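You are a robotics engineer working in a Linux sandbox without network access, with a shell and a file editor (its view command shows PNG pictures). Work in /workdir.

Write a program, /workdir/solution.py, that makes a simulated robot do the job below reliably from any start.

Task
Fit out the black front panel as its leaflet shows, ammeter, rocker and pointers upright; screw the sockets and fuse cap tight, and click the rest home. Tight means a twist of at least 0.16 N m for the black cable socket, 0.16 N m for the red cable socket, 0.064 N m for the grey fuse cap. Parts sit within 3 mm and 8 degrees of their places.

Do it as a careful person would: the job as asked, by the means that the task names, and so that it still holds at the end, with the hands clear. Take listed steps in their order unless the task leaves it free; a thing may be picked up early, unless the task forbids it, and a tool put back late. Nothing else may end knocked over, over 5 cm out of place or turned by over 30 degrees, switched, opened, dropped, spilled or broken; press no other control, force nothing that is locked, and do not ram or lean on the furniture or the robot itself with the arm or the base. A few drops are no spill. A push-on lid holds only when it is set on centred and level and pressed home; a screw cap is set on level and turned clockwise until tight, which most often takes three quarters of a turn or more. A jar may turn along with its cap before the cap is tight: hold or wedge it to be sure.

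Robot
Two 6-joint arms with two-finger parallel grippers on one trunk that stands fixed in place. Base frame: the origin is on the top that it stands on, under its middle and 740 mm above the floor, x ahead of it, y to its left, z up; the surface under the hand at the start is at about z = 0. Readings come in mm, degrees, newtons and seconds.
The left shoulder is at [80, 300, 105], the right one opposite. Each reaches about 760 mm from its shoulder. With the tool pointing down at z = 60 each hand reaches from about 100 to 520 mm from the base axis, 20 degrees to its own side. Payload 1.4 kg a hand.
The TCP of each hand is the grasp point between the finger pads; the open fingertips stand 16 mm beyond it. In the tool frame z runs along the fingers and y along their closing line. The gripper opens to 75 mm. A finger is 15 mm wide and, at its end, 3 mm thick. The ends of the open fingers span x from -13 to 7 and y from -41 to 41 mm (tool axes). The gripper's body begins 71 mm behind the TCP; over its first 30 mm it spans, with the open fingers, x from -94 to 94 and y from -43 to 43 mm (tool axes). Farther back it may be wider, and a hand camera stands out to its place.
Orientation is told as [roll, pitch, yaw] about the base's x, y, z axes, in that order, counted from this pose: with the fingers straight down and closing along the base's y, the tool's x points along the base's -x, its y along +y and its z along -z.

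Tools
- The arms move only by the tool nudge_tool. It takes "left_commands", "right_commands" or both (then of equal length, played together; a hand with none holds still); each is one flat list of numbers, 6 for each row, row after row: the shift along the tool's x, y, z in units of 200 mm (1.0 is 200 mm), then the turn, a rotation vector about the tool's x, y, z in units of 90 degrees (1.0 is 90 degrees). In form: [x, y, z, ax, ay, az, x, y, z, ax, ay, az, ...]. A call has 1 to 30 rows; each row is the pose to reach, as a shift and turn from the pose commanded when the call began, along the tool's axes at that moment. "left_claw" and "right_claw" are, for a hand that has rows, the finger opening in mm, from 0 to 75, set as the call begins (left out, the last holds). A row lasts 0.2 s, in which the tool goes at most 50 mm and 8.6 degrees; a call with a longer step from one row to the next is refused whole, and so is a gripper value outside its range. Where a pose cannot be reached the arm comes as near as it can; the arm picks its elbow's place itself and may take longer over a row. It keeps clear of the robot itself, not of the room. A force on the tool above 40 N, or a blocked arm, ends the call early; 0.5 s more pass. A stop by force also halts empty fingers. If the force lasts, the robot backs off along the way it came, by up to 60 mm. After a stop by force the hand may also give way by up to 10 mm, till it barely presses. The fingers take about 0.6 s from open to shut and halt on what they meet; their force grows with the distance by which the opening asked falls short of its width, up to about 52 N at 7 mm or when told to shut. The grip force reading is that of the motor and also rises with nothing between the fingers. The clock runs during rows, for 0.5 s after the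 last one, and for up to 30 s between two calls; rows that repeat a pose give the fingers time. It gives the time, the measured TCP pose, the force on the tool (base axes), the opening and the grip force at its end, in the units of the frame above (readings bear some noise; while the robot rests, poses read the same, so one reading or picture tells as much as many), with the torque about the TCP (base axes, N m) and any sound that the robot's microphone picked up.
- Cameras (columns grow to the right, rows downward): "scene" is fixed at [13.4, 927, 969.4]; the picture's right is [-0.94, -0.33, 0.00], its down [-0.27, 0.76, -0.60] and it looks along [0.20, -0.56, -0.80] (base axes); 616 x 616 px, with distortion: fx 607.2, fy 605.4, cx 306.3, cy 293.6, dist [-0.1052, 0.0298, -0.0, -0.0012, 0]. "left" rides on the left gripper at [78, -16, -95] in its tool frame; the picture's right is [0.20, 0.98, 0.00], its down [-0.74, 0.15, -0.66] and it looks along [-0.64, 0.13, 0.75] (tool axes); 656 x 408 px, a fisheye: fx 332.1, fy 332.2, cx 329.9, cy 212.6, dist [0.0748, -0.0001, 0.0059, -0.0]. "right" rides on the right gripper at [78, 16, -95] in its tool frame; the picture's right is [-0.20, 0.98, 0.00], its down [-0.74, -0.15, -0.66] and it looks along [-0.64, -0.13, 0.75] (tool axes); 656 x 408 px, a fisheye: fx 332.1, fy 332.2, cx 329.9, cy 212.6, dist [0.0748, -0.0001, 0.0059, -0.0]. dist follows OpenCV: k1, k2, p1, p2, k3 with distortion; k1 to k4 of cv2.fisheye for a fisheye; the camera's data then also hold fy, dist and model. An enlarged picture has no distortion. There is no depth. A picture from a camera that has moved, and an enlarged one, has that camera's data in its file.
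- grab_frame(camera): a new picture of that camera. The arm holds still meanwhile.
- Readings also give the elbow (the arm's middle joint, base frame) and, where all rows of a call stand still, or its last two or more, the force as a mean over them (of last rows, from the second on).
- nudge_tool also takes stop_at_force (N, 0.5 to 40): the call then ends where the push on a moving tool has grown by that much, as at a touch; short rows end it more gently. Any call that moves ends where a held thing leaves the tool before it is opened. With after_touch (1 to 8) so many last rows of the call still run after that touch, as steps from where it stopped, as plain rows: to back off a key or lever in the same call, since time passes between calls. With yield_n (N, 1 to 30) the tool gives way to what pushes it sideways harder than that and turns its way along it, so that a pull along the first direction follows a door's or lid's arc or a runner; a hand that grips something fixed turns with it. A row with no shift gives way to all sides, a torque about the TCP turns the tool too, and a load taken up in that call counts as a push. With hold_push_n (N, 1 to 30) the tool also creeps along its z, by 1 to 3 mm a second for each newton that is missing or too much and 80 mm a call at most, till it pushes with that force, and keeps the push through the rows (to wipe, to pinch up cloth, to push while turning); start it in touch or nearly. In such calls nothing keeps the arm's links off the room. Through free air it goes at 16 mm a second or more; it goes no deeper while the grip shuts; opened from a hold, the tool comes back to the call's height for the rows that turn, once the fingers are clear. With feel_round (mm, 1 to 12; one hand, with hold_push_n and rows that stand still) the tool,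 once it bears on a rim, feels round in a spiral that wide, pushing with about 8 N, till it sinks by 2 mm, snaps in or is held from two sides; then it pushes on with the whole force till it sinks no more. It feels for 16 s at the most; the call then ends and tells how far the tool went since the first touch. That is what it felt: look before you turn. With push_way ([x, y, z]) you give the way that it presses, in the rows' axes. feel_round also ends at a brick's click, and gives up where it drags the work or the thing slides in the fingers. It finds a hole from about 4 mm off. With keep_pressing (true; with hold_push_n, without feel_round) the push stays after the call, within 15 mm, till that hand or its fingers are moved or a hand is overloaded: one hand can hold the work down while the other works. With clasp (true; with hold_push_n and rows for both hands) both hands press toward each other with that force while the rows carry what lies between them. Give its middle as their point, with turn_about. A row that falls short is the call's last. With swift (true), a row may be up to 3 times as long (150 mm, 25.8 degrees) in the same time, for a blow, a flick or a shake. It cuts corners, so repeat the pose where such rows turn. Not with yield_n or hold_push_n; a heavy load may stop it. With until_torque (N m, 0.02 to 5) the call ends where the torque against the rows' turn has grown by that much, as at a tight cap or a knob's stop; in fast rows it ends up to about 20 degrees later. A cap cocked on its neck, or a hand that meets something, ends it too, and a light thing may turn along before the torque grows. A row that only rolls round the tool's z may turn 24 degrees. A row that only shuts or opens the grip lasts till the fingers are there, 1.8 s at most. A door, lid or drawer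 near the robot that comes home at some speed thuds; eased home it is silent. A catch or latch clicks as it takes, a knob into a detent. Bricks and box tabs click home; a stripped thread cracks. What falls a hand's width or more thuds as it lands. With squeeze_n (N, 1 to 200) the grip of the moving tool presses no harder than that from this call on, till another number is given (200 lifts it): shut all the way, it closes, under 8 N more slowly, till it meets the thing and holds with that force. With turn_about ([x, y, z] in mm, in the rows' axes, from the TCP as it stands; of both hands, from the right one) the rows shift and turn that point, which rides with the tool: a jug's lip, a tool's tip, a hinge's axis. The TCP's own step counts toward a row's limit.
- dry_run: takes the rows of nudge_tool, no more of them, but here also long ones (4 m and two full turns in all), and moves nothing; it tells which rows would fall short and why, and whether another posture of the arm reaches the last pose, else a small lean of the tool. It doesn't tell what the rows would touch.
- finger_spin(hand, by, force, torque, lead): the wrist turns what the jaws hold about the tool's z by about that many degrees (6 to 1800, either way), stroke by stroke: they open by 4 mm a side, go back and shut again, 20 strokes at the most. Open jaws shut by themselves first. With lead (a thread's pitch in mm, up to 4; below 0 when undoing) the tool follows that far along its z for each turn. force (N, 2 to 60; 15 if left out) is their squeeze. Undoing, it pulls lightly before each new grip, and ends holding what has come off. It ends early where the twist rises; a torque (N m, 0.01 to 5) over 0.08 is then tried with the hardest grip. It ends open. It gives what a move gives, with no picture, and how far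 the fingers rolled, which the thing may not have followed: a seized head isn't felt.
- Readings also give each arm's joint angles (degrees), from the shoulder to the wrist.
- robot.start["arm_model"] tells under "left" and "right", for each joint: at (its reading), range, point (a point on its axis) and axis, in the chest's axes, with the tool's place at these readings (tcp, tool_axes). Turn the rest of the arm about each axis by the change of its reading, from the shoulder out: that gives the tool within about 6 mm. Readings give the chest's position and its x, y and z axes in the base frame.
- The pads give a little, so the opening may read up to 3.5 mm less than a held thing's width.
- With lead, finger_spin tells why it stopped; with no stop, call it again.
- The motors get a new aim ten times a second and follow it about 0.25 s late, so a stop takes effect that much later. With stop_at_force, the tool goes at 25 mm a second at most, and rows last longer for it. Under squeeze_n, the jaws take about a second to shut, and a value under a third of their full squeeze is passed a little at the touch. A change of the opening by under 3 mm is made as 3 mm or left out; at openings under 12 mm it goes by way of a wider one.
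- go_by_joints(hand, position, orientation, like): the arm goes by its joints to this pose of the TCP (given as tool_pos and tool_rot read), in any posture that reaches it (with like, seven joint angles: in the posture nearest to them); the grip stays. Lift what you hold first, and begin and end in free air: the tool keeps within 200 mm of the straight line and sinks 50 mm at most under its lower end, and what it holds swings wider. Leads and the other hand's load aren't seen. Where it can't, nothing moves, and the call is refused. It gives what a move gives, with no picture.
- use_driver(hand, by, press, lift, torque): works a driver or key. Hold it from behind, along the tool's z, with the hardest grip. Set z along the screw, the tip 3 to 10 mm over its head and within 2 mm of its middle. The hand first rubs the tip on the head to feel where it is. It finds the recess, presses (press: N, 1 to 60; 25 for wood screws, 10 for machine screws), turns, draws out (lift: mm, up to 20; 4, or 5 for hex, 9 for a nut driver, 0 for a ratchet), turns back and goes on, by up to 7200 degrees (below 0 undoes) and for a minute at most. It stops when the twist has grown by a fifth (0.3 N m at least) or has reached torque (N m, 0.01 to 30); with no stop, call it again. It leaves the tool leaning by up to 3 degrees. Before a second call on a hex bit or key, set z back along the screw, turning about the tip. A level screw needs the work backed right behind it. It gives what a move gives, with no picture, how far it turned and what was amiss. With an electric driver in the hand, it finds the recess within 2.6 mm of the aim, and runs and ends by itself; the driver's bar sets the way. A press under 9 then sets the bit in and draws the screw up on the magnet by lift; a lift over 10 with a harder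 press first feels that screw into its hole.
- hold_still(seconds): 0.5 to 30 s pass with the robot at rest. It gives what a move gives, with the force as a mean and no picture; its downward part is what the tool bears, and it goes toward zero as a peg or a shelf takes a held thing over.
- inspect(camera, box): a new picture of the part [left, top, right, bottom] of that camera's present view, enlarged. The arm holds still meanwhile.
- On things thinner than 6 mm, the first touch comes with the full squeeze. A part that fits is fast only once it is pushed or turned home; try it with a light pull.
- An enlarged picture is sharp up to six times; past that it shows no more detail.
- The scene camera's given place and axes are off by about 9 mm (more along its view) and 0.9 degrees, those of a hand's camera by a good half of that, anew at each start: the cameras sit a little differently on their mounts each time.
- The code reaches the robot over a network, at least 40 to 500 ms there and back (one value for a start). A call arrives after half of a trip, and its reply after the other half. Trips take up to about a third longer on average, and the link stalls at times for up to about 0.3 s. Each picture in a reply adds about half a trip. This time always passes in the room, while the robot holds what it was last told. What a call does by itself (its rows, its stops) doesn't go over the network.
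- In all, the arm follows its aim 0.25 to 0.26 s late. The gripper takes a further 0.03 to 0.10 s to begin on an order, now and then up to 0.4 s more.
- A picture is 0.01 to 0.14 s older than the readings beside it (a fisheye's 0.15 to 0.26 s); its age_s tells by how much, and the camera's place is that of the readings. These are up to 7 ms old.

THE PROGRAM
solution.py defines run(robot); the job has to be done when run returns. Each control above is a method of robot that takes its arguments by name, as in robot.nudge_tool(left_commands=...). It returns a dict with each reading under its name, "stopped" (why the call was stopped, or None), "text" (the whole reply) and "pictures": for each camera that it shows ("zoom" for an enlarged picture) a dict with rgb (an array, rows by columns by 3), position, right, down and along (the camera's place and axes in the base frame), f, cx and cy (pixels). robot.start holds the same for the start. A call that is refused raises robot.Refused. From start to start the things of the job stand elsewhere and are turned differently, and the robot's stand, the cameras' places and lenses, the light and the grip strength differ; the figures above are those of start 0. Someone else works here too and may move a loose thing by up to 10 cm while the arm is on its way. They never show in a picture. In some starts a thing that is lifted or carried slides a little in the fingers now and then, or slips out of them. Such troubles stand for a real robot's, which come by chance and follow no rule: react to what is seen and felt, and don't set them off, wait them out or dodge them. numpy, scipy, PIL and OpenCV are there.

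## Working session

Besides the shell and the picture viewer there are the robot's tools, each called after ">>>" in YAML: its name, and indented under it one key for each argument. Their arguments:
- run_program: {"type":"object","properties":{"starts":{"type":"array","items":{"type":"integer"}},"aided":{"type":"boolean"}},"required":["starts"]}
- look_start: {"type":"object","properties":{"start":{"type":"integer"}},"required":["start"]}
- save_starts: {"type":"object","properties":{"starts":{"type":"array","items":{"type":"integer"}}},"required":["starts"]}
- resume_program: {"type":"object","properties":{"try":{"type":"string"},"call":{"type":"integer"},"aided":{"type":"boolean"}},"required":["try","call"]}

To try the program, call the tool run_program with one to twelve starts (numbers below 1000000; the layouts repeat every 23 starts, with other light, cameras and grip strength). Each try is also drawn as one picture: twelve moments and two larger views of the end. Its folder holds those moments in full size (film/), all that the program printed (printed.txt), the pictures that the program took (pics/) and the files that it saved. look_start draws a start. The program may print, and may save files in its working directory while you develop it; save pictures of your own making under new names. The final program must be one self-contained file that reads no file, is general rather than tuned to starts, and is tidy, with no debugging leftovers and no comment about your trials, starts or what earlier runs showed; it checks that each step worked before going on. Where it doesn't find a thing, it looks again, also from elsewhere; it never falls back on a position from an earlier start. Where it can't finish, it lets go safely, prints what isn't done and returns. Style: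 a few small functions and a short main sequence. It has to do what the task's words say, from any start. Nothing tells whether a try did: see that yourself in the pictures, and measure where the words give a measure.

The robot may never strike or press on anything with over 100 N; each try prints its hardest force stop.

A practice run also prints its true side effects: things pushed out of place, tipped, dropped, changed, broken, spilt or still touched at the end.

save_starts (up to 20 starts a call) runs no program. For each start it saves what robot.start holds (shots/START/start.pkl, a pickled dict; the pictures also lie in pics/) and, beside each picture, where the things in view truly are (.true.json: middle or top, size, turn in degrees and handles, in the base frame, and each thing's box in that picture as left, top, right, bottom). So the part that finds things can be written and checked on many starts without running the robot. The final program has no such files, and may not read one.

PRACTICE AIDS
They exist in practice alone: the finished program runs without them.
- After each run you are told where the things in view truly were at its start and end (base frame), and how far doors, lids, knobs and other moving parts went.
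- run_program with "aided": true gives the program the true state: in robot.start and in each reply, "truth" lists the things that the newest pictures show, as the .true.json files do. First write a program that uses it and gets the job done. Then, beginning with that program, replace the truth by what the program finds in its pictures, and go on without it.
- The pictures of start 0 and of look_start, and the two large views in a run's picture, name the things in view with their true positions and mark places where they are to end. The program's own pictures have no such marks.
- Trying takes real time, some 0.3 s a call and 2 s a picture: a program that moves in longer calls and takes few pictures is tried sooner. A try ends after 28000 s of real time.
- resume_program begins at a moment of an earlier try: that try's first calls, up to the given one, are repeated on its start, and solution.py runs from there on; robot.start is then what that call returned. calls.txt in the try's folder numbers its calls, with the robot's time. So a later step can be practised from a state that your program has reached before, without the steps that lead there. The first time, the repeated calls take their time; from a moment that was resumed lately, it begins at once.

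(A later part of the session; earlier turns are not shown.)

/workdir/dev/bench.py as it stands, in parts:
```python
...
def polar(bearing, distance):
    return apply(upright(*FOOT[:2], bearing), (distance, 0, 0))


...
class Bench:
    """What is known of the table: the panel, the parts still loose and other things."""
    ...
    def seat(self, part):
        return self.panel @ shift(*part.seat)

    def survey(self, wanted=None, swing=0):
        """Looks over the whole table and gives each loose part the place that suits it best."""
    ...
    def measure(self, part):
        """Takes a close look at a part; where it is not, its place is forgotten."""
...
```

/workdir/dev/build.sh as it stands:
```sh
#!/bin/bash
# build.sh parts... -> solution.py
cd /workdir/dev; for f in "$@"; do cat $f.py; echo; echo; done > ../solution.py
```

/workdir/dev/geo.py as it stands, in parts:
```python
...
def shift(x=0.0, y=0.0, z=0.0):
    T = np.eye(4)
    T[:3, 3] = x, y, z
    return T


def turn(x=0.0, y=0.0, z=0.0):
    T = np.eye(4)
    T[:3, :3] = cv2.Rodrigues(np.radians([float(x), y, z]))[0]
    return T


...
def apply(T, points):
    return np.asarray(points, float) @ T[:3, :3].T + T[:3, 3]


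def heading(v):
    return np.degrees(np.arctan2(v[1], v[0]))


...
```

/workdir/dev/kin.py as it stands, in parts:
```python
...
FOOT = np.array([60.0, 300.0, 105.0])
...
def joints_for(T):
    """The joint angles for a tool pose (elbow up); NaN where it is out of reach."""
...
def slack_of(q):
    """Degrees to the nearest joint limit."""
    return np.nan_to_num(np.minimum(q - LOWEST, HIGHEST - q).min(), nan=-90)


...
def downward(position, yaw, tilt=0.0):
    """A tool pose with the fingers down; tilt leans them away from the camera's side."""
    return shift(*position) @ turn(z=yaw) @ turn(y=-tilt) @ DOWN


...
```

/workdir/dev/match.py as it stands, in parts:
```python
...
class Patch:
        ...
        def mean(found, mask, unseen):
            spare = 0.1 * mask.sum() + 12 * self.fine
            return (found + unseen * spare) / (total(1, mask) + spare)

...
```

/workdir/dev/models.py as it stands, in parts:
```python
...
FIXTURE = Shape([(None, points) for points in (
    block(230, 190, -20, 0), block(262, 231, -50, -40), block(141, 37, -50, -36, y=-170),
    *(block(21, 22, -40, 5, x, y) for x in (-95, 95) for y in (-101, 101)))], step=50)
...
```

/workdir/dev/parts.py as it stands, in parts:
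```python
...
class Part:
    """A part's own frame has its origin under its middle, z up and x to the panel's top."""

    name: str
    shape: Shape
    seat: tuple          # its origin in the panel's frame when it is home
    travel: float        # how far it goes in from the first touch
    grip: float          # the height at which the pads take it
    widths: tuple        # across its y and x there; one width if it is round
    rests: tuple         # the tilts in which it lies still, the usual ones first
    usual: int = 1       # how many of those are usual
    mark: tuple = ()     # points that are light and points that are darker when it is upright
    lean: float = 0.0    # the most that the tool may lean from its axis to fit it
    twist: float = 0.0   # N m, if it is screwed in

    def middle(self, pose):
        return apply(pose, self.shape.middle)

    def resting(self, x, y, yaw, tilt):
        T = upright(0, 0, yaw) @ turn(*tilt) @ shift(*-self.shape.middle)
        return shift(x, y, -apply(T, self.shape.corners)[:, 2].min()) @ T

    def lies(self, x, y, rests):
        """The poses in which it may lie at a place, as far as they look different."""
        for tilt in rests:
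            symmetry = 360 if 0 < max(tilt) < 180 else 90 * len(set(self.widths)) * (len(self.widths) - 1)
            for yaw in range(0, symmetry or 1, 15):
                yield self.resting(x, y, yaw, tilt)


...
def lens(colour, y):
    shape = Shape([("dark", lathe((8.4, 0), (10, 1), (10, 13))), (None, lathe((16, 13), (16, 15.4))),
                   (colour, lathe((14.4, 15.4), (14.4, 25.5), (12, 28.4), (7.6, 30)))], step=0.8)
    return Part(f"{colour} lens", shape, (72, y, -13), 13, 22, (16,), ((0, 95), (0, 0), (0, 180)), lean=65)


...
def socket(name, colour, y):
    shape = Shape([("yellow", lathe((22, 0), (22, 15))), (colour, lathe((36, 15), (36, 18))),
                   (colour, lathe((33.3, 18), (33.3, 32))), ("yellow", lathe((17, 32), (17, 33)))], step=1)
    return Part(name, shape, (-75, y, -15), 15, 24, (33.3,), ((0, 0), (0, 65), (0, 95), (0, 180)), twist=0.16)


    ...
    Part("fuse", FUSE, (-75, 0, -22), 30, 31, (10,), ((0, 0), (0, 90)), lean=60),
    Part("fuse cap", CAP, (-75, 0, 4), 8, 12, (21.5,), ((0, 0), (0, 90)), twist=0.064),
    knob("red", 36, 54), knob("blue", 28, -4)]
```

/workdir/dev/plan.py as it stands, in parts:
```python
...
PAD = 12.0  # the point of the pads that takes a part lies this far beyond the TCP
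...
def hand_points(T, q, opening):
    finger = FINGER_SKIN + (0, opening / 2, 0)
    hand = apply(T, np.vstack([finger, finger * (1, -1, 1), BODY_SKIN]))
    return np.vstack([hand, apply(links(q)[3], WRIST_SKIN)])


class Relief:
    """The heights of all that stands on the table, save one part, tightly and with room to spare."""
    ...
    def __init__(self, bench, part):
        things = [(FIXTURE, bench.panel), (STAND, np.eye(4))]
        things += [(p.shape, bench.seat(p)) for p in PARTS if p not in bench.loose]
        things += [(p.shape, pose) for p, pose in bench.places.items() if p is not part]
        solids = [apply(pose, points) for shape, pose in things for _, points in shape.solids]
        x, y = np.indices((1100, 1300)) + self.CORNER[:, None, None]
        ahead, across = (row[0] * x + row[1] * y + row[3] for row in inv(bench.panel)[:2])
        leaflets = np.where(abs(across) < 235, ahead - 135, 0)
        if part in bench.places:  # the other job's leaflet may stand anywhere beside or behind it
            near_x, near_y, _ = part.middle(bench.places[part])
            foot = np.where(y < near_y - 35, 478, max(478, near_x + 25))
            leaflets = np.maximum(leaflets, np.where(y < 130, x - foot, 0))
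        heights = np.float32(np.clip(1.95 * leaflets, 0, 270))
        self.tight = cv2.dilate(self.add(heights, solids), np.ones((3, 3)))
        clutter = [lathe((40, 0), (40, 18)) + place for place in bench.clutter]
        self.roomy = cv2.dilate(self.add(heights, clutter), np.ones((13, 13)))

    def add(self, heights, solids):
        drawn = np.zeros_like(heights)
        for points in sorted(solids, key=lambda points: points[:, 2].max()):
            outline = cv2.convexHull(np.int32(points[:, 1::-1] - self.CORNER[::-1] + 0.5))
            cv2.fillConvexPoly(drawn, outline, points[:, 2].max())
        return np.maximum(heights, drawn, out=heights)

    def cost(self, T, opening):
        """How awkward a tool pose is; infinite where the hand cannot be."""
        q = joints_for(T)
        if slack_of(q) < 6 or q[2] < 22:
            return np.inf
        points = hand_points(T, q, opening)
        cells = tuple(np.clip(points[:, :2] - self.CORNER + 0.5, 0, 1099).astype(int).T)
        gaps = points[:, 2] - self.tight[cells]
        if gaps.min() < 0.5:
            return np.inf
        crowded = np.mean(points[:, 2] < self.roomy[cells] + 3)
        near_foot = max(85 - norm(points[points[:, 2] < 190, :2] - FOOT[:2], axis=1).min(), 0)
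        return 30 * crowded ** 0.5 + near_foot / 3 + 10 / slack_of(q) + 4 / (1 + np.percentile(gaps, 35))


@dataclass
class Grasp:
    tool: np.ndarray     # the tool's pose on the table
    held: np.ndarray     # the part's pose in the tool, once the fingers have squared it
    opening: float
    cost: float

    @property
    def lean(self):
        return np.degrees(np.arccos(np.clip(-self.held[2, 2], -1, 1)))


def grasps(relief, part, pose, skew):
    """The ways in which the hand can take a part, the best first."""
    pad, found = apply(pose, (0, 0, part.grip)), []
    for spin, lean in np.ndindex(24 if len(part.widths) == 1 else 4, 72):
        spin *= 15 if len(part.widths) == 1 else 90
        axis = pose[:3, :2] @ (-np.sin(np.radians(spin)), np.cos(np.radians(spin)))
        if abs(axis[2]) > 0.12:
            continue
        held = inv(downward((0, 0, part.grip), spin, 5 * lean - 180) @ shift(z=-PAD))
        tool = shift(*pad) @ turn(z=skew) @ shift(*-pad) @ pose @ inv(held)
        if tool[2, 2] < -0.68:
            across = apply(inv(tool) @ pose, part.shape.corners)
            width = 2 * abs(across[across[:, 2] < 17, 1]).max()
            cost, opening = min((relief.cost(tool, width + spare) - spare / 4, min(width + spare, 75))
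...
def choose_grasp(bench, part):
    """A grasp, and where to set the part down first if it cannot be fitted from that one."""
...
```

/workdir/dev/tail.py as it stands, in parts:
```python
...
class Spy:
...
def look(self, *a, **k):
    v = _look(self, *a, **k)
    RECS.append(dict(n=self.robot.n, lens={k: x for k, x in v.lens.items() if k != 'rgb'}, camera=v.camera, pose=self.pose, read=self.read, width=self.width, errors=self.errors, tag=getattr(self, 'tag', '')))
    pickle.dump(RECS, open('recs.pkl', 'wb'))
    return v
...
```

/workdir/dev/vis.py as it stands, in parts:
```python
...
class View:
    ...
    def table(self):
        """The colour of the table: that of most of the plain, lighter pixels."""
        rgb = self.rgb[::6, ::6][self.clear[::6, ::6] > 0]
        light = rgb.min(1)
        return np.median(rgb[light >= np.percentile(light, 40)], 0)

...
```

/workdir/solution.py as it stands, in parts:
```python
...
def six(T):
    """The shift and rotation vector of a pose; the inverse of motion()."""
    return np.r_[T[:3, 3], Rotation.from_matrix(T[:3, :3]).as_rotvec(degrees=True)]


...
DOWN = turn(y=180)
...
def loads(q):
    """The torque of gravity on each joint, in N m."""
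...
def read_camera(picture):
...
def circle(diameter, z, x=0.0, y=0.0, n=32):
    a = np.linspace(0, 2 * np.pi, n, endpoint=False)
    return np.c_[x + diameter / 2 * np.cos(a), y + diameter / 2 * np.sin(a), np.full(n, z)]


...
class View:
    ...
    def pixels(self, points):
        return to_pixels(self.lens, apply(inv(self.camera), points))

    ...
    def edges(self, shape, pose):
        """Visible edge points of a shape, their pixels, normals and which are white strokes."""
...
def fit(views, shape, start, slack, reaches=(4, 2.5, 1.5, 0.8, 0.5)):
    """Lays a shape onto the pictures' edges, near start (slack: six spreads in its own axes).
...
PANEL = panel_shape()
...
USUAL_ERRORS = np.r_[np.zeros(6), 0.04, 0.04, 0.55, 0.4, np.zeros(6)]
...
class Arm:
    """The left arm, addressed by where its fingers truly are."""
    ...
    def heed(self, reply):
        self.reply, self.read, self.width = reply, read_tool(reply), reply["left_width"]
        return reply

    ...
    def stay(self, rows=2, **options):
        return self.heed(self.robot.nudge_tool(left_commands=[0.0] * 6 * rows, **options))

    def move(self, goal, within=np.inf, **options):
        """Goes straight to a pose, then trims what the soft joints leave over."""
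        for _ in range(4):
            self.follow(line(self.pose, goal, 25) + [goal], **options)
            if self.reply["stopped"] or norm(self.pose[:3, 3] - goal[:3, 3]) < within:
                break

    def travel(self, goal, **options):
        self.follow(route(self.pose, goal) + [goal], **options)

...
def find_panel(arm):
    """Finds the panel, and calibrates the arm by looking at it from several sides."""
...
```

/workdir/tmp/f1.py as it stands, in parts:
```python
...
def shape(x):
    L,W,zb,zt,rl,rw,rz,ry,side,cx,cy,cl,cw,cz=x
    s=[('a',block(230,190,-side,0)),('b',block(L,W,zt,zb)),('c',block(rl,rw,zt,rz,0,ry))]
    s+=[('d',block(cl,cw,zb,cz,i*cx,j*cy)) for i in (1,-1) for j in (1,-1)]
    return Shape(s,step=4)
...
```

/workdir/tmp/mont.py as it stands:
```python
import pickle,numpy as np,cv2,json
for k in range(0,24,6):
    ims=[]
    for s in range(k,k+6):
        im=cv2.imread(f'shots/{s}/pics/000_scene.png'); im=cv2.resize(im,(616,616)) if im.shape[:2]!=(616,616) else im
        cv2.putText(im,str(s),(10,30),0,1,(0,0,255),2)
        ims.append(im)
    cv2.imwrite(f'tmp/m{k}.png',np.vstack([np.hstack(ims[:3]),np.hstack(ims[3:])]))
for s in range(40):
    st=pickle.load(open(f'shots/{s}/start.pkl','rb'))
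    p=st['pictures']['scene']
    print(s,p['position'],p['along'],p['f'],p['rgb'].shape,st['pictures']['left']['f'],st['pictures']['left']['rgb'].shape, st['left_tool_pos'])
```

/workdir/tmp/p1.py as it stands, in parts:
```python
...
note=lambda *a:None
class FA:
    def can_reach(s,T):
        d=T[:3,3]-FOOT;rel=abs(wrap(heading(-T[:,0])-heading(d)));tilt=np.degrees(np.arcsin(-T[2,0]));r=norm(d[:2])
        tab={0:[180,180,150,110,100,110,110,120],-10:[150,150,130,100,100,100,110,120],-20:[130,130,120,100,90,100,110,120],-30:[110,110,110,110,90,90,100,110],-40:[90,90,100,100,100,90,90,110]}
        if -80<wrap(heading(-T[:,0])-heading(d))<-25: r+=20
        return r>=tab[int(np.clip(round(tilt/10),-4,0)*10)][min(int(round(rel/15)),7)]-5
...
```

```bash
cd /workdir; cat dev/u2.py dev/mont.py tmp/p1.py tmp/p2.py tmp/s1.py; cat shots/0/pics/000_scene.true.json | head -60; ls runs/013_start0; cat runs/013_start0/printed.txt | head -50
```

```text
import pickle,json,glob,sys,time
for f in ('geo','kin','vis','models'): exec(open(f'/workdir/dev/{f}.py').read())
np.set_printoptions(precision=2,suppress=True,linewidth=170)
def campose(c):
    T=np.eye(4);T[:3,:3]=Rotation.from_matrix(np.array([c['right'],c['down'],c['along']]).T).as_matrix();T[:3,3]=c['position'];return T
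def toolpose(r):
    T=shift(*r['left_tool_pos']);T[:3,:3]=Rotation.from_euler('xyz',r['left_tool_rot'],degrees=True).as_matrix()@np.diag([-1.,1,-1]);return T
def load(f):
    c=json.load(open(f[:-4]+'.json'))
    c={k:(np.array(v) if isinstance(v,list) else v) for k,v in c.items()}
    c['rgb']=cv2.imread(f)[...,::-1].copy();return c
def save(f,im): cv2.imwrite(f,np.ascontiguousarray(im[...,::-1]))
def draw(view,items,s=2,box=None,im=None):
    im=view.lens['rgb'] if im is None else im;o=np.zeros(2)
    if box is not None: im=im[max(box[1],0):box[3],max(box[0],0):box[2]];o=np.maximum(box[:2],0)
    im=cv2.resize(im,None,fx=s,fy=s,interpolation=cv2.INTER_CUBIC)
    for sh,T in items:
        for u in view.edges(sh,T)[1]: cv2.circle(im,tuple(np.round(((u-o+.5)*s-.5)*16).astype(int)),12,(255,0,255),-1,cv2.LINE_AA,4)
    return im
def tile(ims,cols):
    H=max(i.shape[0] for i in ims);W=max(i.shape[1] for i in ims);o=[]
    for i in ims:
        c=np.zeros((H,W,3),np.uint8);c[:i.shape[0],:i.shape[1]]=i;o.append(c)
    while len(o)%cols:o.append(o[0]*0)
    return np.vstack([np.hstack(o[k:k+cols]) for k in range(0,len(o),cols)])

from scipy.spatial import cKDTree
def fit_params(build,x0,sig,reaches=(2,1,.6,.4,.3),step=.02,verbose=True):
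    """build(x)-> list of (view,shape,pose)"""
    x0=np.array(x0,float);x=x0.copy();sig=np.array(sig,float)
    for reach in reaches:
        data=[]
        for v,sh,T in build(x):
            m=match_edges(v,sh,T,reach);p,n,aim,w,spread=m
            u=v.pixels(apply(T,p));data.append((u+n*(aim-(u*n).sum(1))[:,None],n,w,spread))
        def res(x):
            o=[]
            for (v,sh,T),(m,n,w,spread) in zip(build(x),data):
                _,u,a,_=v.edges(sh,T)
                f=lambda n:np.c_[n[:,0]**2-n[:,1]**2,2*n[:,0]*n[:,1]]*15
                _,i=cKDTree(np.c_[u,f(a)]).query(np.c_[m,f(n)]);o.append(((m-u[i])*a[i]).sum(1)*np.sign((a[i]*n).sum(1))/spread)
            return np.concatenate(o)
        w=np.concatenate([d[2] for d in data]);e=res(x)
        J=np.array([np.clip((res(x+step*d)-e)/step,-60,60) for d in np.eye(len(x))]).T;dx=np.zeros(len(x));Pm=np.diag(3/sig**2)
        for _ in range(8):
            t=w/(1+(e+J@dx)**2);dx=-np.linalg.solve((J.T*t)@J+Pm,(J.T*t)@e+Pm@(x-x0))
        x+=dx
    if verbose: print('support',np.mean(w*(abs(e+J@dx)<2)).round(2),'sd',np.sqrt(np.diag(inv((J.T*t)@J+Pm))))
    return x
for f in ('parts','match','arm','panel','bench','plan'): exec(open(f'/workdir/dev/{f}.py').read())
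def note(*a): print(*a)
def views_of(run,final=True):
    """Views of a run, with the last calibration."""
    recs=pickle.load(open(f'/workdir/runs/{run}/recs.pkl','rb'))
    files=[f for f in sorted(glob.glob(f'/workdir/runs/{run}/pics/*.png')) if not f.split('/')[-1].startswith('000')]
    V=[];E=np.r_[recs[-1]['errors'],-2,0,0][:19]
    for r,f in zip(recs,files):
        lens=dict(r['lens'],rgb=cv2.imread(f)[...,::-1].copy())
        cam,pose=r['camera'],r['pose']
        if final:
            M=inv(pose)@cam@inv(motion(r['errors'][10:16]));pose=true_tool(r['read'],E);cam=pose@M@motion(E[10:16])
        v=View(lens,cam,[(FINGERS[s],pose@shift(y=s*r['width']/2)) for s in FINGERS]);v.tag=r['tag'];v.n=r['n'];v.pose=pose;v.file=f;v.width=r['width'];V.append(v)
    return V
def rect(v,P,z,xr,yr,s=2):
    xs=np.arange(xr[1],xr[0],-1/s);ys=np.arange(yr[1],yr[0],-1/s)
    c=apply(P,np.stack(np.meshgrid(xs,ys,[z],indexing='ij'),-1).reshape(-1,3))
    u=v.pixels(c).reshape(len(xs),-1,2).astype(np.float32)
    im=cv2.remap(v.lens['rgb'],u[...,0],u[...,1],cv2.INTER_CUBIC)
    for x in range(-1000,1000,50):
        i=int((xr[1]-x)*s);j=int((yr[1]-x)*s)
        if 0<=i<im.shape[0]: im[i,::4]=(255,0,255);cv2.putText(im,str(x),(0,i),0,.35,(255,255,0))
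        if 0<=j<im.shape[1]: im[::4,j]=(255,0,255);cv2.putText(im,str(x),(j,10),0,.35,(255,255,0))
    return im
NAMES=dict(zip([p.name for p in PARTS],['ammeter','mains rocker','green lamp lens','yellow lamp lens','black cable socket','red cable socket','panel fuse','grey fuse cap','red pointer knob','blue pointer knob']))
LAY=pickle.load(open('/workdir/tmp/layouts.pkl','rb'))
def cover(V,P):
    for v in V: v.cover(FIXTURE,P);v.cover(STAND,np.eye(4))
    return V
import sys,cv2,numpy as np
# mont.py out cols scale files...
out,cols,sc=sys.argv[1],int(sys.argv[2]),float(sys.argv[3]);fs=sys.argv[4:]
ims=[cv2.imread(f) for f in fs]
H=max(i.shape[0] for i in ims);W=max(i.shape[1] for i in ims)
o=[]
for f,i in zip(fs,ims):
    c=np.zeros((H,W,3),np.uint8);c[:i.shape[0],:i.shape[1]]=i
    c=cv2.resize(c,None,fx=sc,fy=sc,interpolation=cv2.INTER_AREA if sc<1 else cv2.INTER_CUBIC)
    cv2.putText(c,f.split('/')[-1][:-4][:28],(4,14),0,.5,(255,0,255),1,cv2.LINE_AA);o.append(c)
while len(o)%cols:o.append(o[0]*0)
cv2.imwrite(out,np.vstack([np.hstack(o[k:k+cols]) for k in range(0,len(o),cols)]))
exec(open('/workdir/dev/u2.py').read())
note=lambda *a:None
class FA:
    def can_reach(s,T):
        d=T[:3,3]-FOOT;rel=abs(wrap(heading(-T[:,0])-heading(d)));tilt=np.degrees(np.arcsin(-T[2,0]));r=norm(d[:2])
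        tab={0:[180,180,150,110,100,110,110,120],-10:[150,150,130,100,100,100,110,120],-20:[130,130,120,100,90,100,110,120],-30:[110,110,110,110,90,90,100,110],-40:[90,90,100,100,100,90,90,110]}
        if -80<wrap(heading(-T[:,0])-heading(d))<-25: r+=20
        return r>=tab[int(np.clip(round(tilt/10),-4,0)*10)][min(int(round(rel/15)),7)]-5
PAN={0:(323,450),1:(278,500),3:(372,372),5:(374,352),8:(373,300),9:(333,465),10:(373,348),11:(383,465),15:(312,298),19:(370,395),20:(363,374),6:(359,406)}
for k,c in PAN.items():
    b=Bench(FA(),upright(*c,0,50));t0=time.time();out=[]
    for p in [p for p in PARTS if NAMES[p.name] in LAY[k]]:
        t=LAY[k][NAMES[p.name]];tilt=(0,0) if t['tilt']<20 else ((0,95) if 'lens' in p.name else (82,0))
        b.places[p]=p.resting(*t['centre'][:2],t['yaw']+(0 if 'lens' in p.name else 90),tilt)
    for p in [p for p in PARTS if NAMES[p.name] in LAY[k]]:
        steps=''
        for i in range(4):
            r=choose_grasp(b,p)
            if r[0] is None: steps+='X';break
            T=r[0].tool;steps+=f'{np.degrees(np.arcsin(-T[2,0])):.0f}({r[0].cost:.0f})'
            if r[1] is None: break
            b.places[p]=r[1];steps+='>'
        out.append(p.name[:3]+':'+steps);b.loose.remove(p);del b.places[p]
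    print(k,round(time.time()-t0),' '.join(out))
print(len(FINGER_SKIN),len(BODY_SKIN))
exec(open('/workdir/tmp/p1.py').read().split('for k,c in')[0])
def why(R,T,o):
    q=joints_for(T)
    if np.isnan(q).any(): return 'reach'
    if slack_of(q)<6 or q[2]<22: return 'q'+str(q.round())
    pts=hand_points(T,q,o);cells=tuple(np.clip(pts[:, :2] - R.CORNER + 0.5, 0, 1099).astype(int).T);g=pts[:,2]-R.tight[cells]
    return f'ok{R.cost(T,o):.0f}' if g.min()>=.5 else f'{g.min():.0f}@{apply(inv(T),pts[g.argmin()]).round()}w{pts[g.argmin()].round()}'
def setup(k,i):
    b=Bench(FA(),upright(*PAN[k],0,50));b.loose=PARTS[i:]
    for p in b.loose:
        t=LAY[k][NAMES[p.name]];tilt=(0,0) if t['tilt']<20 else ((0,95) if 'lens' in p.name else (82,0))
        b.places[p]=p.resting(*t['centre'][:2],t['yaw']+(0 if 'lens' in p.name else 90),tilt)
    return b,PARTS[i]
if __name__=='__main__':
  for k,i in ((6,2),(15,2),(8,2),(9,3)):
    b,p=setup(k,i);g,d=choose_grasp(b,p);b.places[p]=d;R=Relief(b,p);print(k,d[:3,3],wrap(heading(d[:,2])-heading(d[:3,3]-FOOT)))
    print('  pick',[why(R,d@downward((0,0,22),0,l)@shift(z=-PAD),22) for l in (55,60,65)],[why(R,d@downward((0,0,22),180,l)@shift(z=-PAD),22) for l in (55,60,65)])
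    print('  dock',[why(R,shift(z=1)@b.seat(p)@downward((0,0,22),y,60)@shift(z=-PAD),24) for y in (45,60,75,90)])
  for k,i in ((3,2),(3,3),(3,6),(3,7),(3,9),(10,0),(20,1),(9,9),(8,3),(8,5)):
    b,p=setup(k,i);R=Relief(b,p);d=b.places[p];print(k,p.name,p.middle(d),len(grasps(R,p,d,0)))
    if i not in (1,2,3): print('   ',[why(R,d@downward((0,0,p.grip),s,l)@shift(z=-PAD),p.widths[0]+6) for s,l in ((0,0),(90,0),(180,0),(270,0))])
exec(open('/workdir/dev/u2.py').read())
for s in (8,0,19):
    run=f'013_start{s}';P=pickle.load(open(f'runs/{run}/cal.pkl','rb'))[0];P=upright(*P[:2,3],heading(P[:,0]),50)
    V=cover([v for v in views_of(run)[5*(s==19):] if 'dist' in v.lens],P)
    t=time.time();C=things_in(V,P);t1=time.time()
    R=[r for c in C for r in identify(V,c,PARTS,False)];print(run,len(C),round(t1-t,1),round(time.time()-t1,1))
    for p in PARTS:
        tr=np.array(LAY[s][NAMES[p.name]]['centre'])
        r=sorted([(sc,apply(T,p.shape.middle)) for sc,q,T in R if q is p],key=lambda r:-r[0])
        good=[sc for sc,c in r if norm(c-tr)<18];bad=[(round(float(sc),2),c[:2].round().tolist()) for sc,c in r if norm(c-tr)>=18]
        print(f'  {p.name:13s} cand',norm(C[:,:2]-tr[:2],axis=1).min().round(),'true',round(max(good,default=0),2),'false',bad[:2])
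{"time_s": 0.0, "things": [{"name": "panel fuse", "centre": [250.0, 160.0, 19.0], "size": [10.0, 10.0, 38.0], "yaw": 104.0, "tilt": 0, "foot_top_z": [0.0, 38.0], "box": [316, 243, 322, 258]}, {"name": "ammeter", "centre": [388.0, 633.0, 18.0], "size": [52.0, 52.0, 35.0], "yaw": -103.0, "tilt": 0, "foot_top_z": [0.0, 35.0], "box": [123, 413, 169, 458]}, {"name": "mains rocker", "centre": [363.0, 223.0, 17.0], "size": [24.0, 32.0, 34.0], "yaw": -92.0, "tilt": 0, "foot_top_z": [0.0, 34.0], "box": [245, 250, 265, 269]}, {"name": "green lamp lens", "centre": [132.0, 339.0, 8.0], "size": [16.0, 16.0, 30.0], "yaw": 52.0, "tilt": 95, "foot_top_z": [-1.0, 17.0], "box": [341, 335, 356, 347]}, {"name": "yellow lamp lens", "centre": [454.0, 132.0, 8.0], "size": [16.0, 16.0, 30.0], "yaw": 40.0, "tilt": 95, "foot_top_z": [-1.0, 17.0], "box": [232, 216, 239, 224]}, {"name": "black cable socket", "centre": [409.0, 738.0, 17.0], "size": [36.0, 36.0, 33.0], "yaw": -79.0, "tilt": 0, "foot_top_z": [0.0, 33.0], "box": [91, 476, 117, 502]}, {"name": "red cable socket", "centre": [100.0, 463.0, 17.0], "size": [36.0, 36.0, 33.0], "yaw": 90.0, "tilt": 0, "foot_top_z": [0.0, 33.0], "box": [335, 389, 356, 411]}, {"name": "grey fuse cap", "centre": [166.0, 605.0, 10.0], "size": [22.0, 22.0, 20.0], "yaw": -132.0, "tilt": 0, "foot_top_z": [0.0, 21.0], "box": [272, 458, 287, 475]}, {"name": "red pointer knob", "centre": [278.0, 700.0, 11.0], "size": [36.0, 36.0, 21.0], "yaw": -130.0, "tilt": 0, "foot_top_z": [0.0, 21.0], "box": [179, 486, 203, 512]}, {"name": "blue pointer knob", "centre": [426.0, 283.0, 11.0], "size": [28.0, 28.0, 21.0], "yaw": -34.0, "tilt": 0, "foot_top_z": [0.0, 21.0], "box": [208, 268, 222, 284]}, {"name": "red scrap tray", "centre": [300.0, -340.0, 15.0], "size": [100.0, 120.0,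 30.0], "yaw": -90.0, "tilt": 0, "foot_top_z": [0.0, 30.0], "box": [335, 85, 392, 126]}, {"name": "red guard knob", "centre": [220.0, -235.0, 9.0], "size": [27.0, 27.0, 17.0], "yaw": 180.0, "tilt": 0, "foot_top_z": [0.0, 17.0], "box": [377, 133, 389, 144]}, {"name": "panel leaflet", "centre": [568.0, 458.0, 133.0], "size": [420.0, 193.0, 265.0], "yaw": -93.0, "tilt": 0, "foot_top_z": [0.0, 265.0], "box": [-26, 142, 202, 443]}, {"name": "drive leaflet", "centre": [579.0, -125.0, 133.0], "size": [420.0, 193.0, 265.0], "yaw": -90.0, "tilt": 0, "foot_top_z": [0.0, 265.0], "box": [142, -11, 295, 199]}, {"name": "worn drive roller", "centre": [410.0, 45.0, 6.0], "size": [40.0, 40.0, 12.0], "yaw": -90.0, "tilt": 0, "foot_top_z": [0.0, 12.0], "box": [257, 190, 276, 205]}, {"name": "yellow roller knob", "centre": [340.0, 45.0, 9.0], "size": [27.0, 27.0, 17.0], "yaw": 180.0, "tilt": 0, "foot_top_z": [0.0, 17.0], "box": [290, 198, 302, 211]}]}cal.pkl
calls.txt
film
film.png
log.txt
pics
printed.txt
recs.pkl
solution.py
```

View /workdir/start0/pics/000_scene.png

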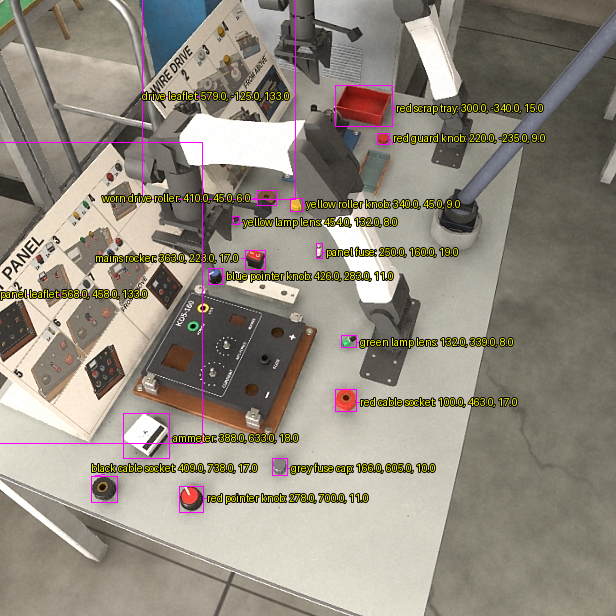

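```bash
cd /workdir/dev; python - <<'EOF'
s=open('plan.py').read()
head=s[:s.index('    def cost(self, T, opening):')]
tail='''    def cost(self, T, opening):
        """How awkward a tool pose is; infinite where the hand cannot be."""
        q = joints_for(T)
        slack = slack_of(q - self.offsets)
        if slack < 2.5 or q[2] < 15:
            return np.inf
        points = hand_points(T, q, opening)
        cells = tuple(np.clip(points[:, :2] - self.CORNER + 0.5, 0, 1099).astype(int).T)
        gaps = points[:, 2] - self.tight[cells]
        if gaps.min() < 0.5:
            return np.inf
        crowded = np.mean(points[:, 2] < self.roomy[cells] + 3)
        near_foot = max(85 - norm(points[points[:, 2] < 190, :2] - FOOT[:2], axis=1).min(), 0)
        return 30 * crowded ** 0.5 + near_foot / 3 + 15 / slack + 30 / q[2]


@dataclass(eq=False)
class Grasp:
    tool: np.ndarray     # the tool's pose on the table
    held: np.ndarray     # the part's pose in the tool, once the fingers have squared it
    opening: float
    cost: float


def hover(T):
    return shift(z=20) @ T @ shift(z=-25)


class Plan:
    """The ways to take one part and bring it home, among all that stands on the table."""

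    def __init__(self, bench, part):
        self.arm, self.part, self.seat = bench.arm, part, bench.seat(part)
        self.relief, self.known = Relief(bench, part), {}

    def grasps(self, pose, most=180, skew=0):
        """The grasps of the part at a pose that lean from its axis by at most so many degrees."""
        part, pad = self.part, apply(pose, (0, 0, self.part.grip))
        skewed = shift(*pad) @ turn(z=skew) @ shift(*-pad) @ pose
        for spin in range(0, 360, 15 if len(part.widths) == 1 else 90):
            for lean in range(-most, most + 1, 5) if abs((pose @ turn(z=spin))[2, 1]) < 0.12 else ():
                held = inv(downward((0, 0, part.grip), spin, lean) @ shift(z=-PAD))
                tool = skewed @ inv(held)
                if tool[2, 2] < -0.64:
                    across = apply(inv(tool) @ pose, part.shape.corners)
                    width = 2 * abs(across[across[:, 2] < 17, 1]).max()
                    cost, opening = min((self.relief.cost(tool, width + spare) + 12 / spare,
                                         min(width + spare, 75)) for spare in (6, 14))
                    if cost < np.inf and width < 71 and self.relief.cost(hover(tool), opening) < np.inf:
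                        cost += abs(skew) / 2 + 7 * np.arccos(min(-tool[2, 2], 1))
                        yield Grasp(tool, held, opening, cost)

    def dock(self, held):
        """The cost of the best way to bring the part home in this hold, and its pose there."""
        part, key = self.part, (held[:3, 2 * (not self.part.mark):3].round(2) + 0).tobytes()
        if key not in self.known:
            square = inv(held) @ turn(z=0)
            ways = []
            for yaw in range(0, 1 if part.mark else 360, 15):
                pose = self.seat @ turn(z=yaw)
                ways.append((max(self.relief.cost(shift(z=up) @ pose @ square, max(part.widths) + 8)
                                 for up in (1, part.travel + 10)), pose))
            self.known[key] = min(ways, key=lambda way: way[0])
        return self.known[key]

    def direct(self, pose):
        """The cost and the grasp of each way to fit the part from this pose, the best first."""
        ways = [(grasp.cost + self.dock(grasp.held)[0], grasp)
                for grasp in self.grasps(pose, self.part.lean)]
        return sorted([way for way in ways if way[0] < np.inf], key=lambda way: way[0])

    def depots(self):
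        """Poses for setting the part down in the clearest places, each with the cost still to come."""
        part, room = self.part, cv2.distanceTransform(np.uint8(self.relief.roomy == 0), cv2.DIST_L2, 3)
        spots = [polar(b, r) for b in range(-60, 75, 6) for r in (200, 240, 280, 320, 360)]
        spots = [p for p in spots if 100 < p[0] and 20 < p[1] < 660]
        for _ in range(4):
            spot = max(spots, key=lambda p: room[tuple((p[:2] - Relief.CORNER).astype(int))])
            spots = [p for p in spots if norm(p - spot) > 70]
            for tilt in part.rests:
                if max(tilt) < 180 and (max(tilt) or part.shape.middle[2] < 0.85 * min(part.widths) + 2):
                    for top in range(0, 360, 30 if part.mark or max(tilt) else 360):
                        yaw = heading(spot - FOOT) + top - heading(turn(*tilt)[:, 2])
                        pose = part.resting(*spot[:2], yaw, tilt)
                        yield min([90] + [cost for cost, _ in self.direct(pose)]), pose

    def choose(self, pose):
        """A grasp, and where to set the part down first if that is the better way."""
        ways = [(cost, grasp, None) for cost, grasp in self.direct(pose)]
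        for cost, grasp, _ in ways[:6]:
            if cost < 18 and self.arm.can_reach(grasp.tool):
                note("plan direct", cost, len(ways), grasp.opening)
                return grasp, None
        skews = (0, -20, 20, -40, 40) if len(self.part.widths) > 1 or pose[2, 2] < 0.9 else (0,)
        grasps = sorted((grasp for skew in skews for grasp in self.grasps(pose, 180, skew)),
                        key=lambda grasp: grasp.cost)[:80]
        for rest, depot in self.depots():
            for grasp in grasps:
                tool = depot @ inv(grasp.held)
                if tool[2, 2] < -0.6 and abs(tool[2, 1]) < 0.1:
                    cost = grasp.cost + self.relief.cost(tool, grasp.opening + 6) + 5 * (1 + tool[2, 2])
                    ways.append((cost + rest + 5, grasp, depot))
        tried = set()
        for cost, grasp, depot in sorted(ways, key=lambda way: way[0]):
            if cost < np.inf and grasp not in tried and len(tried) < 25:
                tried.add(grasp)
                if self.arm.can_reach(grasp.tool):
                    note("plan", cost, grasp.cost, len(grasps), len(tried), depot is not None and (depot[:3, 3], depot[2, 2]))
                    return grasp, depot
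        return None, None
'''
head=head.replace('''        things = [(FIXTURE''','''        self.offsets = bench.arm.errors[:6]
        things = [(FIXTURE''')
open('plan.py','w').write(head+tail)
p=open('parts.py').read()
p=p.replace('lean: float = 0.0    #','lean: int = 15       #').replace('twist=0.16)','lean=0, twist=0.16)').replace('twist=0.064)','lean=0, twist=0.064)')
open('parts.py','w').write(p)
EOF
cd /workdir; python - <<'EOF'
s=open('tmp/p1.py').read()
s=s.replace("class FA:","class FA:\n    errors=USUAL_ERRORS").replace("r=choose_grasp(b,p)","r=Plan(b,p).choose(b.places[p])")
open('tmp/p1.py','w').write(s)
EOF
time python tmp/p1.py
```

```text
0 8 amm:10(3) roc:0(2) gre:-20(34)>-35(9) yel:-5(6)>-35(9) bla:25(5)>0(2) red:0(2) fus:0(2) fus:0(2) red:0(2) blu:0(2)
1 10 amm:X roc:37(6)>0(2) gre:-5(26)>-30(8) yel:-35(9) bla:0(2) fus:0(2) fus:0(2) red:0(4) blu:0(1)
3 19 amm:15(4) roc:-32(26)>0(2) gre:X yel:X bla:0(2) red:0(2) fus:X fus:X red:0(2) blu:X
5 11 amm:0(2) roc:-32(16)>0(2) gre:X yel:0(1)>-35(9) bla:0(2) red:0(2) fus:0(2) fus:0(2) red:15(6) blu:0(2)
8 11 amm:0(3) roc:37(6)>0(2) gre:0(2)>-35(9) yel:X bla:0(2) red:X fus:0(2) fus:0(1) red:0(2) blu:-15(11)
9 22 amm:-15(4) roc:-18(17)>2(2)>37(24)>0(2) gre:-30(10) yel:0(2)>-35(9) bla:0(2) red:0(2) fus:0(2) fus:0(2) red:0(2) blu:X
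10 17 amm:X roc:28(7)>3(2)>-32(6)>0(2) gre:X yel:X bla:0(2) red:0(2) fus:0(3) fus:0(2) red:0(2) blu:0(1)
11 11 amm:15(4) roc:25(5)>0(2) gre:0(3)>-30(8) yel:X bla:0(2) red:0(2) fus:0(2) fus:25(5)>0(2) red:0(3) blu:0(2)
15 15 amm:-5(14)>0(2) roc:-32(6)>0(2) gre:0(2)>-35(9) yel:0(2)>-35(9) bla:0(2) red:15(4)>0(2) fus:0(2) fus:0(2) red:0(1) blu:0(2)
19 12 amm:10(3) roc:-32(6)>0(2) gre:5(5)>-35(9) yel:15(9)>-35(9) bla:0(13) red:0(2) fus:0(2) fus:0(2) red:0(2) blu:0(2)
20 9 amm:15(4) roc:X gre:0(2)>-35(9) yel:X bla:0(2) red:0(2) fus:0(2) fus:0(2) red:0(2) blu:0(1)
6 12 amm:0(2) roc:37(7)>0(2) gre:0(2)>-35(9) yel:0(2)>-35(9) bla:0(2) red:0(2) fus:0(2) fus:0(6) red:-10(5) blu:0(2)
883 571
real	2m39.057s
user	2m36.961s
sys	0m1.208s
```

```bash
cd /workdir/dev; cat >> tail.py <<'EOF'
SHOWN = [0]
def show(view, shape, pose, part, more=()):
    im = view.lens['rgb']; u = view.pixels(apply(pose, shape.corners)); c = (u.min(0) + u.max(0)) / 2
    h = max(np.ptp(u, axis=0).max() * 0.85, 30); s = 150 / h
    M = np.array([[s, 0, 150 - s * c[0]], [0, s, 150 - s * c[1]]])
    im = cv2.warpAffine(im, M, (300, 300), flags=cv2.INTER_CUBIC)
    for sh, T in [(shape, pose), *more]:
        for p in view.edges(sh, T)[1]: cv2.circle(im, tuple(np.round((M[:, :2] @ p + M[:, 2]) * 16).astype(int)), 10, (255, 0, 255), -1, cv2.LINE_AA, 4)
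    SHOWN[0] += 1
    cv2.imwrite(f"s{RECS[-1]['n']:03d}_{part.name.replace(' ', '')}.png", np.ascontiguousarray(im[..., ::-1]))
def keep(bench):
    ix = PARTS.index
    pickle.dump(dict(panel=bench.panel, errors=bench.arm.errors, sightings=bench.arm.sightings, loose=[ix(p) for p in bench.loose],
                     places={ix(p): T for p, T in bench.places.items()}, clutter=bench.clutter), open(f'state{bench.arm.robot.n:03d}.pkl', 'wb'))
def restore(robot, blob):
    import base64
    d = pickle.loads(base64.b64decode(blob)); arm = Arm.__new__(Arm)
    arm.robot, arm.errors, arm.sightings = robot, d['errors'], d['sightings']; arm.heed(robot.start)
    arm.lens = robot.grab_frame(camera='left')['pictures']['left']; arm.mount = inv(arm.read) @ read_camera(arm.lens)
    bench = Bench(arm, d['panel']); bench.loose = [PARTS[i] for i in d['loose']]
    bench.places = {PARTS[i]: T for i, T in d['places'].items()}; bench.clutter = d['clutter']
    return bench
EOF
cat > job.py <<'EOF'
# ---------------------------------------------------------------- handling the parts


def take(bench, part):
    """Picks a part up; returns its pose in the tool and where to set it down first, if anywhere."""
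    arm = bench.arm
    for looks in range(4):
        grasp, depot = Plan(bench, part).choose(bench.places[part])
        if grasp is None:
            return None, None
        off = six(inv(arm.pose) @ hover(grasp.tool))
        if looks and norm(off[:3]) < 25 and norm(off[3:]) < 20:
            break
        arm.travel(hover(grasp.tool), left_claw=grasp.opening)
        if not bench.measure(part):
            return None, None
    arm.move(grasp.tool @ shift(z=-25), 2, left_claw=grasp.opening)
    arm.move(grasp.tool, 1.5)
    note("grasp off", six(inv(grasp.tool) @ arm.pose), "held", six(inv(DOWN) @ grasp.held))
    held = inv(arm.pose) @ grasp.tool @ grasp.held
    arm.stay(1, left_claw=0, squeeze_n=40)
    arm.move(shift(z=35) @ arm.pose)
    del bench.places[part]
    return shift(y=-apply(held, (0, 0, part.grip))[1]) @ held, depot


def in_hand(bench, part, held):
    """The part's pose in the tool as the camera shows it, or None if the hand has lost it."""
    arm = bench.arm
    pose = arm.pose @ held
    view = arm.look(part.middle(pose), 60)
    pose, support = fit(view, part.shape, pose, (3, 2, 1, 2, 4, 2), arm.pose, (3, 2, 1.3, 0.8, 0.5, 0.4))
    note("in hand", six(inv(held) @ inv(arm.pose) @ pose), support)
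    show(view, part.shape, pose, part)
    return inv(arm.pose) @ pose


def put_down(bench, part, held, depot):
    arm = bench.arm
    tool = depot @ inv(held)
    arm.travel(shift(z=25) @ tool)
    arm.move(shift(z=4) @ tool, 1.5)
    arm.move(shift(z=-1) @ tool)
    note("down off", six(inv(depot) @ arm.pose @ held))
    arm.stay(3, left_claw=min(arm.width + 14, 75))
    arm.move(hover(arm.pose))
    bench.places[part] = depot


def bring(bench, part, held):
    """Holds the part just over its place; returns the tool's pose with the part home."""
    arm = bench.arm
    _, home = Plan(bench, part).dock(held)
    arm.travel(shift(z=part.travel + 14) @ home @ inv(held))
    held = in_hand(bench, part, held)
    view = arm.look()
    view.screens.append((part.shape, arm.pose @ held))
    panel, support = fit(view, PANEL, bench.panel, (2, 2, 2, 0.5, 0.5, 0.5), reaches=(3, 2, 1.5, 1, 0.5, 0.5))
    note("local", apply(inv(bench.panel) @ panel, part.seat) - part.seat, six(inv(bench.panel) @ panel)[3:], support)
    home = panel @ inv(bench.panel) @ home
    arm.move(shift(z=part.travel + 3) @ home @ inv(held), 1)
    note("over", six(inv(home) @ arm.pose @ held))
    return home, held
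EOF
cat > e7.py <<'EOF'
def run(robot):
    robot = Spy(robot); arm = Arm(robot)
    panel = find_panel(arm); note('PANEL', six(panel), arm.errors)
    bench = Bench(arm, panel); bench.survey(); keep(bench)
    for part in PARTS[:4]:
        note('=====', part.name)
        for _ in range(3):
            held, depot = take(bench, part)
            if held is None or depot is None: break
            put_down(bench, part, in_hand(bench, part, held), depot)
        if held is None: continue
        home, held = bring(bench, part, held); keep(bench)
        down = (arm.pose[:3, :3].T @ (0, 0, -1)).round(3).tolist()
        arm.stay(8, hold_push_n=8, feel_round=5, push_way=down); note('at', six(inv(home) @ arm.pose @ held))
        for f in (8, 15, 25):
            arm.stay(8, hold_push_n=f, push_way=down); note('at', six(inv(home) @ arm.pose @ held))
            if 'click' in arm.reply['text'] or 'lens' in part.name: break
        arm.stay(3, left_claw=arm.width + 10)
        arm.move(hover(arm.pose))
        view = arm.look(part.middle(home), 50)
        pose, sup = fit(view, part.shape, home, (1, 1, 5, 2, 2, 3)); note('seen', six(inv(home) @ pose), sup); show(view, part.shape, pose, part)
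        bench.loose.remove(part); keep(bench)
EOF
./build.sh geo kin vis models parts match arm panel bench plan job tail e7; python -c "import ast;ast.parse(open('/workdir/solution.py').read())"
```

```text
(no output)
```

>>> run_program:
  starts: [6,5,15]

```text
start 6: the program ran to its end; ended at 191 s after 77 calls; force stops 1, the hardest at 40 N; side effects: none; picture: runs/014_start6/film.png
truly, at the start (base frame, mm): panel fuse middle [423.0, 182.0, 19.0], turned 101.0 degrees; ammeter middle [413.0, 582.0, 18.0], turned -57.0 degrees; mains rocker middle [460.0, 133.0, 12.0], turned 96.0 degrees; green lamp lens middle [170.0, 205.0, 8.0], turned 74.0 degrees; yellow lamp lens middle [327.0, 118.0, 8.0], turned -8.0 degrees; black cable socket middle [273.0, 544.0, 17.0], turned 150.0 degrees; red cable socket middle [295.0, 191.0, 17.0], turned -76.0 degrees; grey fuse cap middle [396.0, 657.0, 10.0], turned 169.0 degrees; red pointer knob middle [442.0, 662.0, 11.0], turned -91.0 degrees; blue pointer knob middle [172.0, 365.0, 11.0], turned -169.0 degrees; red scrap tray middle [350.0, -390.0, 15.0], turned -90.0 degrees; red guard knob middle [270.0, -285.0, 9.0], turned 180.0 degrees; clear roller guard middle [265.0, -165.0, 6.0], turned -90.0 degrees; drive leaflet middle [629.0, -175.0, 133.0], turned -90.0 degrees; yellow roller knob middle [390.0, -5.0, 9.0], turned 180.0 degrees; worn drive roller middle [460.0, -5.0, 6.0], turned -90.0 degrees
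truly, at the end (base frame, mm): panel fuse middle [423.0, 182.0, 19.0], turned 101.0 degrees; ammeter middle [417.0, 585.0, 18.0], turned -57.0 degrees; mains rocker middle [460.0, 133.0, 12.0], turned 96.0 degrees; green lamp lens middle [263.0, 236.0, 8.0], turned 132.0 degrees; yellow lamp lens middle [138.0, 475.0, 8.0], turned -113.0 degrees; black cable socket middle [273.0, 544.0, 17.0], turned 150.0 degrees; red cable socket middle [295.0, 191.0, 17.0], turned -76.0 degrees; grey fuse cap middle [396.0, 657.0, 10.0], turned 169.0 degrees; red pointer knob middle [442.0, 662.0, 11.0], turned -91.0 degrees; blue pointer knob middle [172.0, 365.0, 11.0], turned -169.0 degrees; red scrap tray middle [350.0, -390.0, 15.0], turned -90.0 degrees; red guard knob middle [270.0, -285.0, 9.0], turned 180.0 degrees; clear roller guard middle [265.0, -165.0, 6.0], turned -90.0 degrees; drive leaflet middle [629.0, -175.0, 133.0], turned -90.0 degrees; yellow roller knob middle [390.0, -5.0, 9.0], turned 180.0 degrees; worn drive roller middle [460.0, -5.0, 6.0], turned -90.0 degrees

start 5: the program ran to its end; ended at 145 s after 58 calls; force stops 0; side effects: fp meter is still touched; picture: runs/014_start5/film.png
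truly, at the start (base frame, mm): ammeter middle [411.0, 520.0, 18.0], turned -119.0 degrees; mains rocker middle [412.0, 22.0, 12.0], turned 61.0 degrees; green lamp lens middle [384.0, 215.0, 8.0], turned -121.0 degrees; yellow lamp lens middle [256.0, 199.0, 8.0], turned 88.0 degrees; black cable socket middle [150.0, 494.0, 17.0], turned 100.0 degrees; red cable socket middle [215.0, 257.0, 17.0], turned -114.0 degrees; grey fuse cap middle [269.0, 556.0, 10.0], turned 68.0 degrees; red pointer knob middle [218.0, 344.0, 11.0], turned -173.0 degrees; blue pointer knob middle [416.0, 114.0, 11.0], turned 34.0 degrees; red guard knob middle [270.0, -335.0, 9.0], turned 180.0 degrees; red scrap tray middle [350.0, -440.0, 15.0], turned -90.0 degrees; clear roller guard middle [265.0, -215.0, 6.0], turned -90.0 degrees; panel leaflet middle [620.0, 352.0, 133.0], turned -90.0 degrees; drive leaflet middle [629.0, -225.0, 133.0], turned -90.0 degrees; yellow roller knob middle [390.0, -55.0, 9.0], turned 180.0 degrees; worn drive roller middle [460.0, -55.0, 6.0], turned -90.0 degrees
truly, at the end (base frame, mm): panel fuse middle [220.0, 99.0, 19.0], turned -127.0 degrees; ammeter middle [257.0, 206.0, 41.0], turned -178.0 degrees; mains rocker middle [414.0, 25.0, 12.0], turned 61.0 degrees; green lamp lens middle [384.0, 215.0, 8.0], turned -121.0 degrees; yellow lamp lens middle [259.0, 199.0, 7.0], turned 6.0 degrees; black cable socket middle [150.0, 494.0, 17.0], turned 100.0 degrees; red cable socket middle [215.0, 257.0, 17.0], turned -114.0 degrees; grey fuse cap middle [269.0, 556.0, 10.0], turned 68.0 degrees; red pointer knob middle [218.0, 344.0, 11.0], turned -173.0 degrees; blue pointer knob middle [416.0, 114.0, 11.0], turned 34.0 degrees; red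 guard knob middle [270.0, -335.0, 9.0], turned 180.0 degrees; red scrap tray middle [350.0, -440.0, 15.0], turned -90.0 degrees; clear roller guard middle [265.0, -215.0, 6.0], turned -90.0 degrees; drive leaflet middle [629.0, -225.0, 133.0], turned -90.0 degrees; yellow roller knob middle [390.0, -55.0, 9.0], turned 180.0 degrees; new drive roller middle [300.0, -55.0, 6.0], turned -65.0 degrees

start 15: the program ran to its end; ended at 222 s after 104 calls; force stops 0; side effects: fp rocker is still touched; picture: runs/014_start15/film.png
truly, at the start (base frame, mm): panel fuse middle [410.0, 123.0, 19.0], turned 26.0 degrees; ammeter middle [335.0, 408.0, 18.0], turned -72.0 degrees; mains rocker middle [310.0, -105.0, 12.0], turned -169.0 degrees; green lamp lens middle [381.0, 10.0, 8.0], turned -136.0 degrees; yellow lamp lens middle [194.0, 78.0, 8.0], turned -17.0 degrees; black cable socket middle [269.0, 493.0, 17.0], turned 139.0 degrees; red cable socket middle [447.0, 14.0, 17.0], turned -54.0 degrees; grey fuse cap middle [216.0, 548.0, 10.0], turned -100.0 degrees; red pointer knob middle [224.0, 430.0, 11.0], turned 14.0 degrees; blue pointer knob middle [271.0, -39.0, 11.0], turned -102.0 degrees; panel leaflet middle [558.0, 298.0, 133.0], turned -89.0 degrees; drive leaflet middle [579.0, -325.0, 133.0], turned -90.0 degrees; worn drive roller middle [410.0, -155.0, 6.0], turned -90.0 degrees; yellow roller knob middle [340.0, -155.0, 9.0], turned 180.0 degrees; clear roller guard middle [215.0, -315.0, 6.0], turned -90.0 degrees; new drive roller middle [250.0, -155.0, 6.0], turned -65.0 degrees
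truly, at the end (base frame, mm): panel fuse middle [410.0, 123.0, 19.0], turned 26.0 degrees; ammeter middle [393.0, 295.0, 47.0], turned -90.0 degrees; mains rocker middle [191.0, 81.0, 39.0], turned 165.0 degrees; green lamp lens middle [381.0, 10.0, 8.0], turned -136.0 degrees; yellow lamp lens middle [194.0, 78.0, 8.0], turned -17.0 degrees; black cable socket middle [269.0, 493.0, 17.0], turned 139.0 degrees; red cable socket middle [447.0, 14.0, 17.0], turned -54.0 degrees; grey fuse cap middle [216.0, 548.0, 10.0], turned -100.0 degrees; red pointer knob middle [224.0, 430.0, 11.0], turned 14.0 degrees; blue pointer knob middle [271.0, -39.0, 11.0], turned -102.0 degrees; drive leaflet middle [579.0, -325.0, 133.0], turned -90.0 degrees; worn drive roller middle [410.0, -155.0, 6.0], turned -90.0 degrees; yellow roller knob middle [340.0, -155.0, 9.0], turned 180.0 degrees; clear roller guard middle [215.0, -315.0, 6.0], turned -90.0 degrees; new drive roller middle [250.0, -155.0, 6.0], turned -65.0 degrees; red guard knob middle [220.0, -435.0, 9.0], turned 180.0 degrees
```

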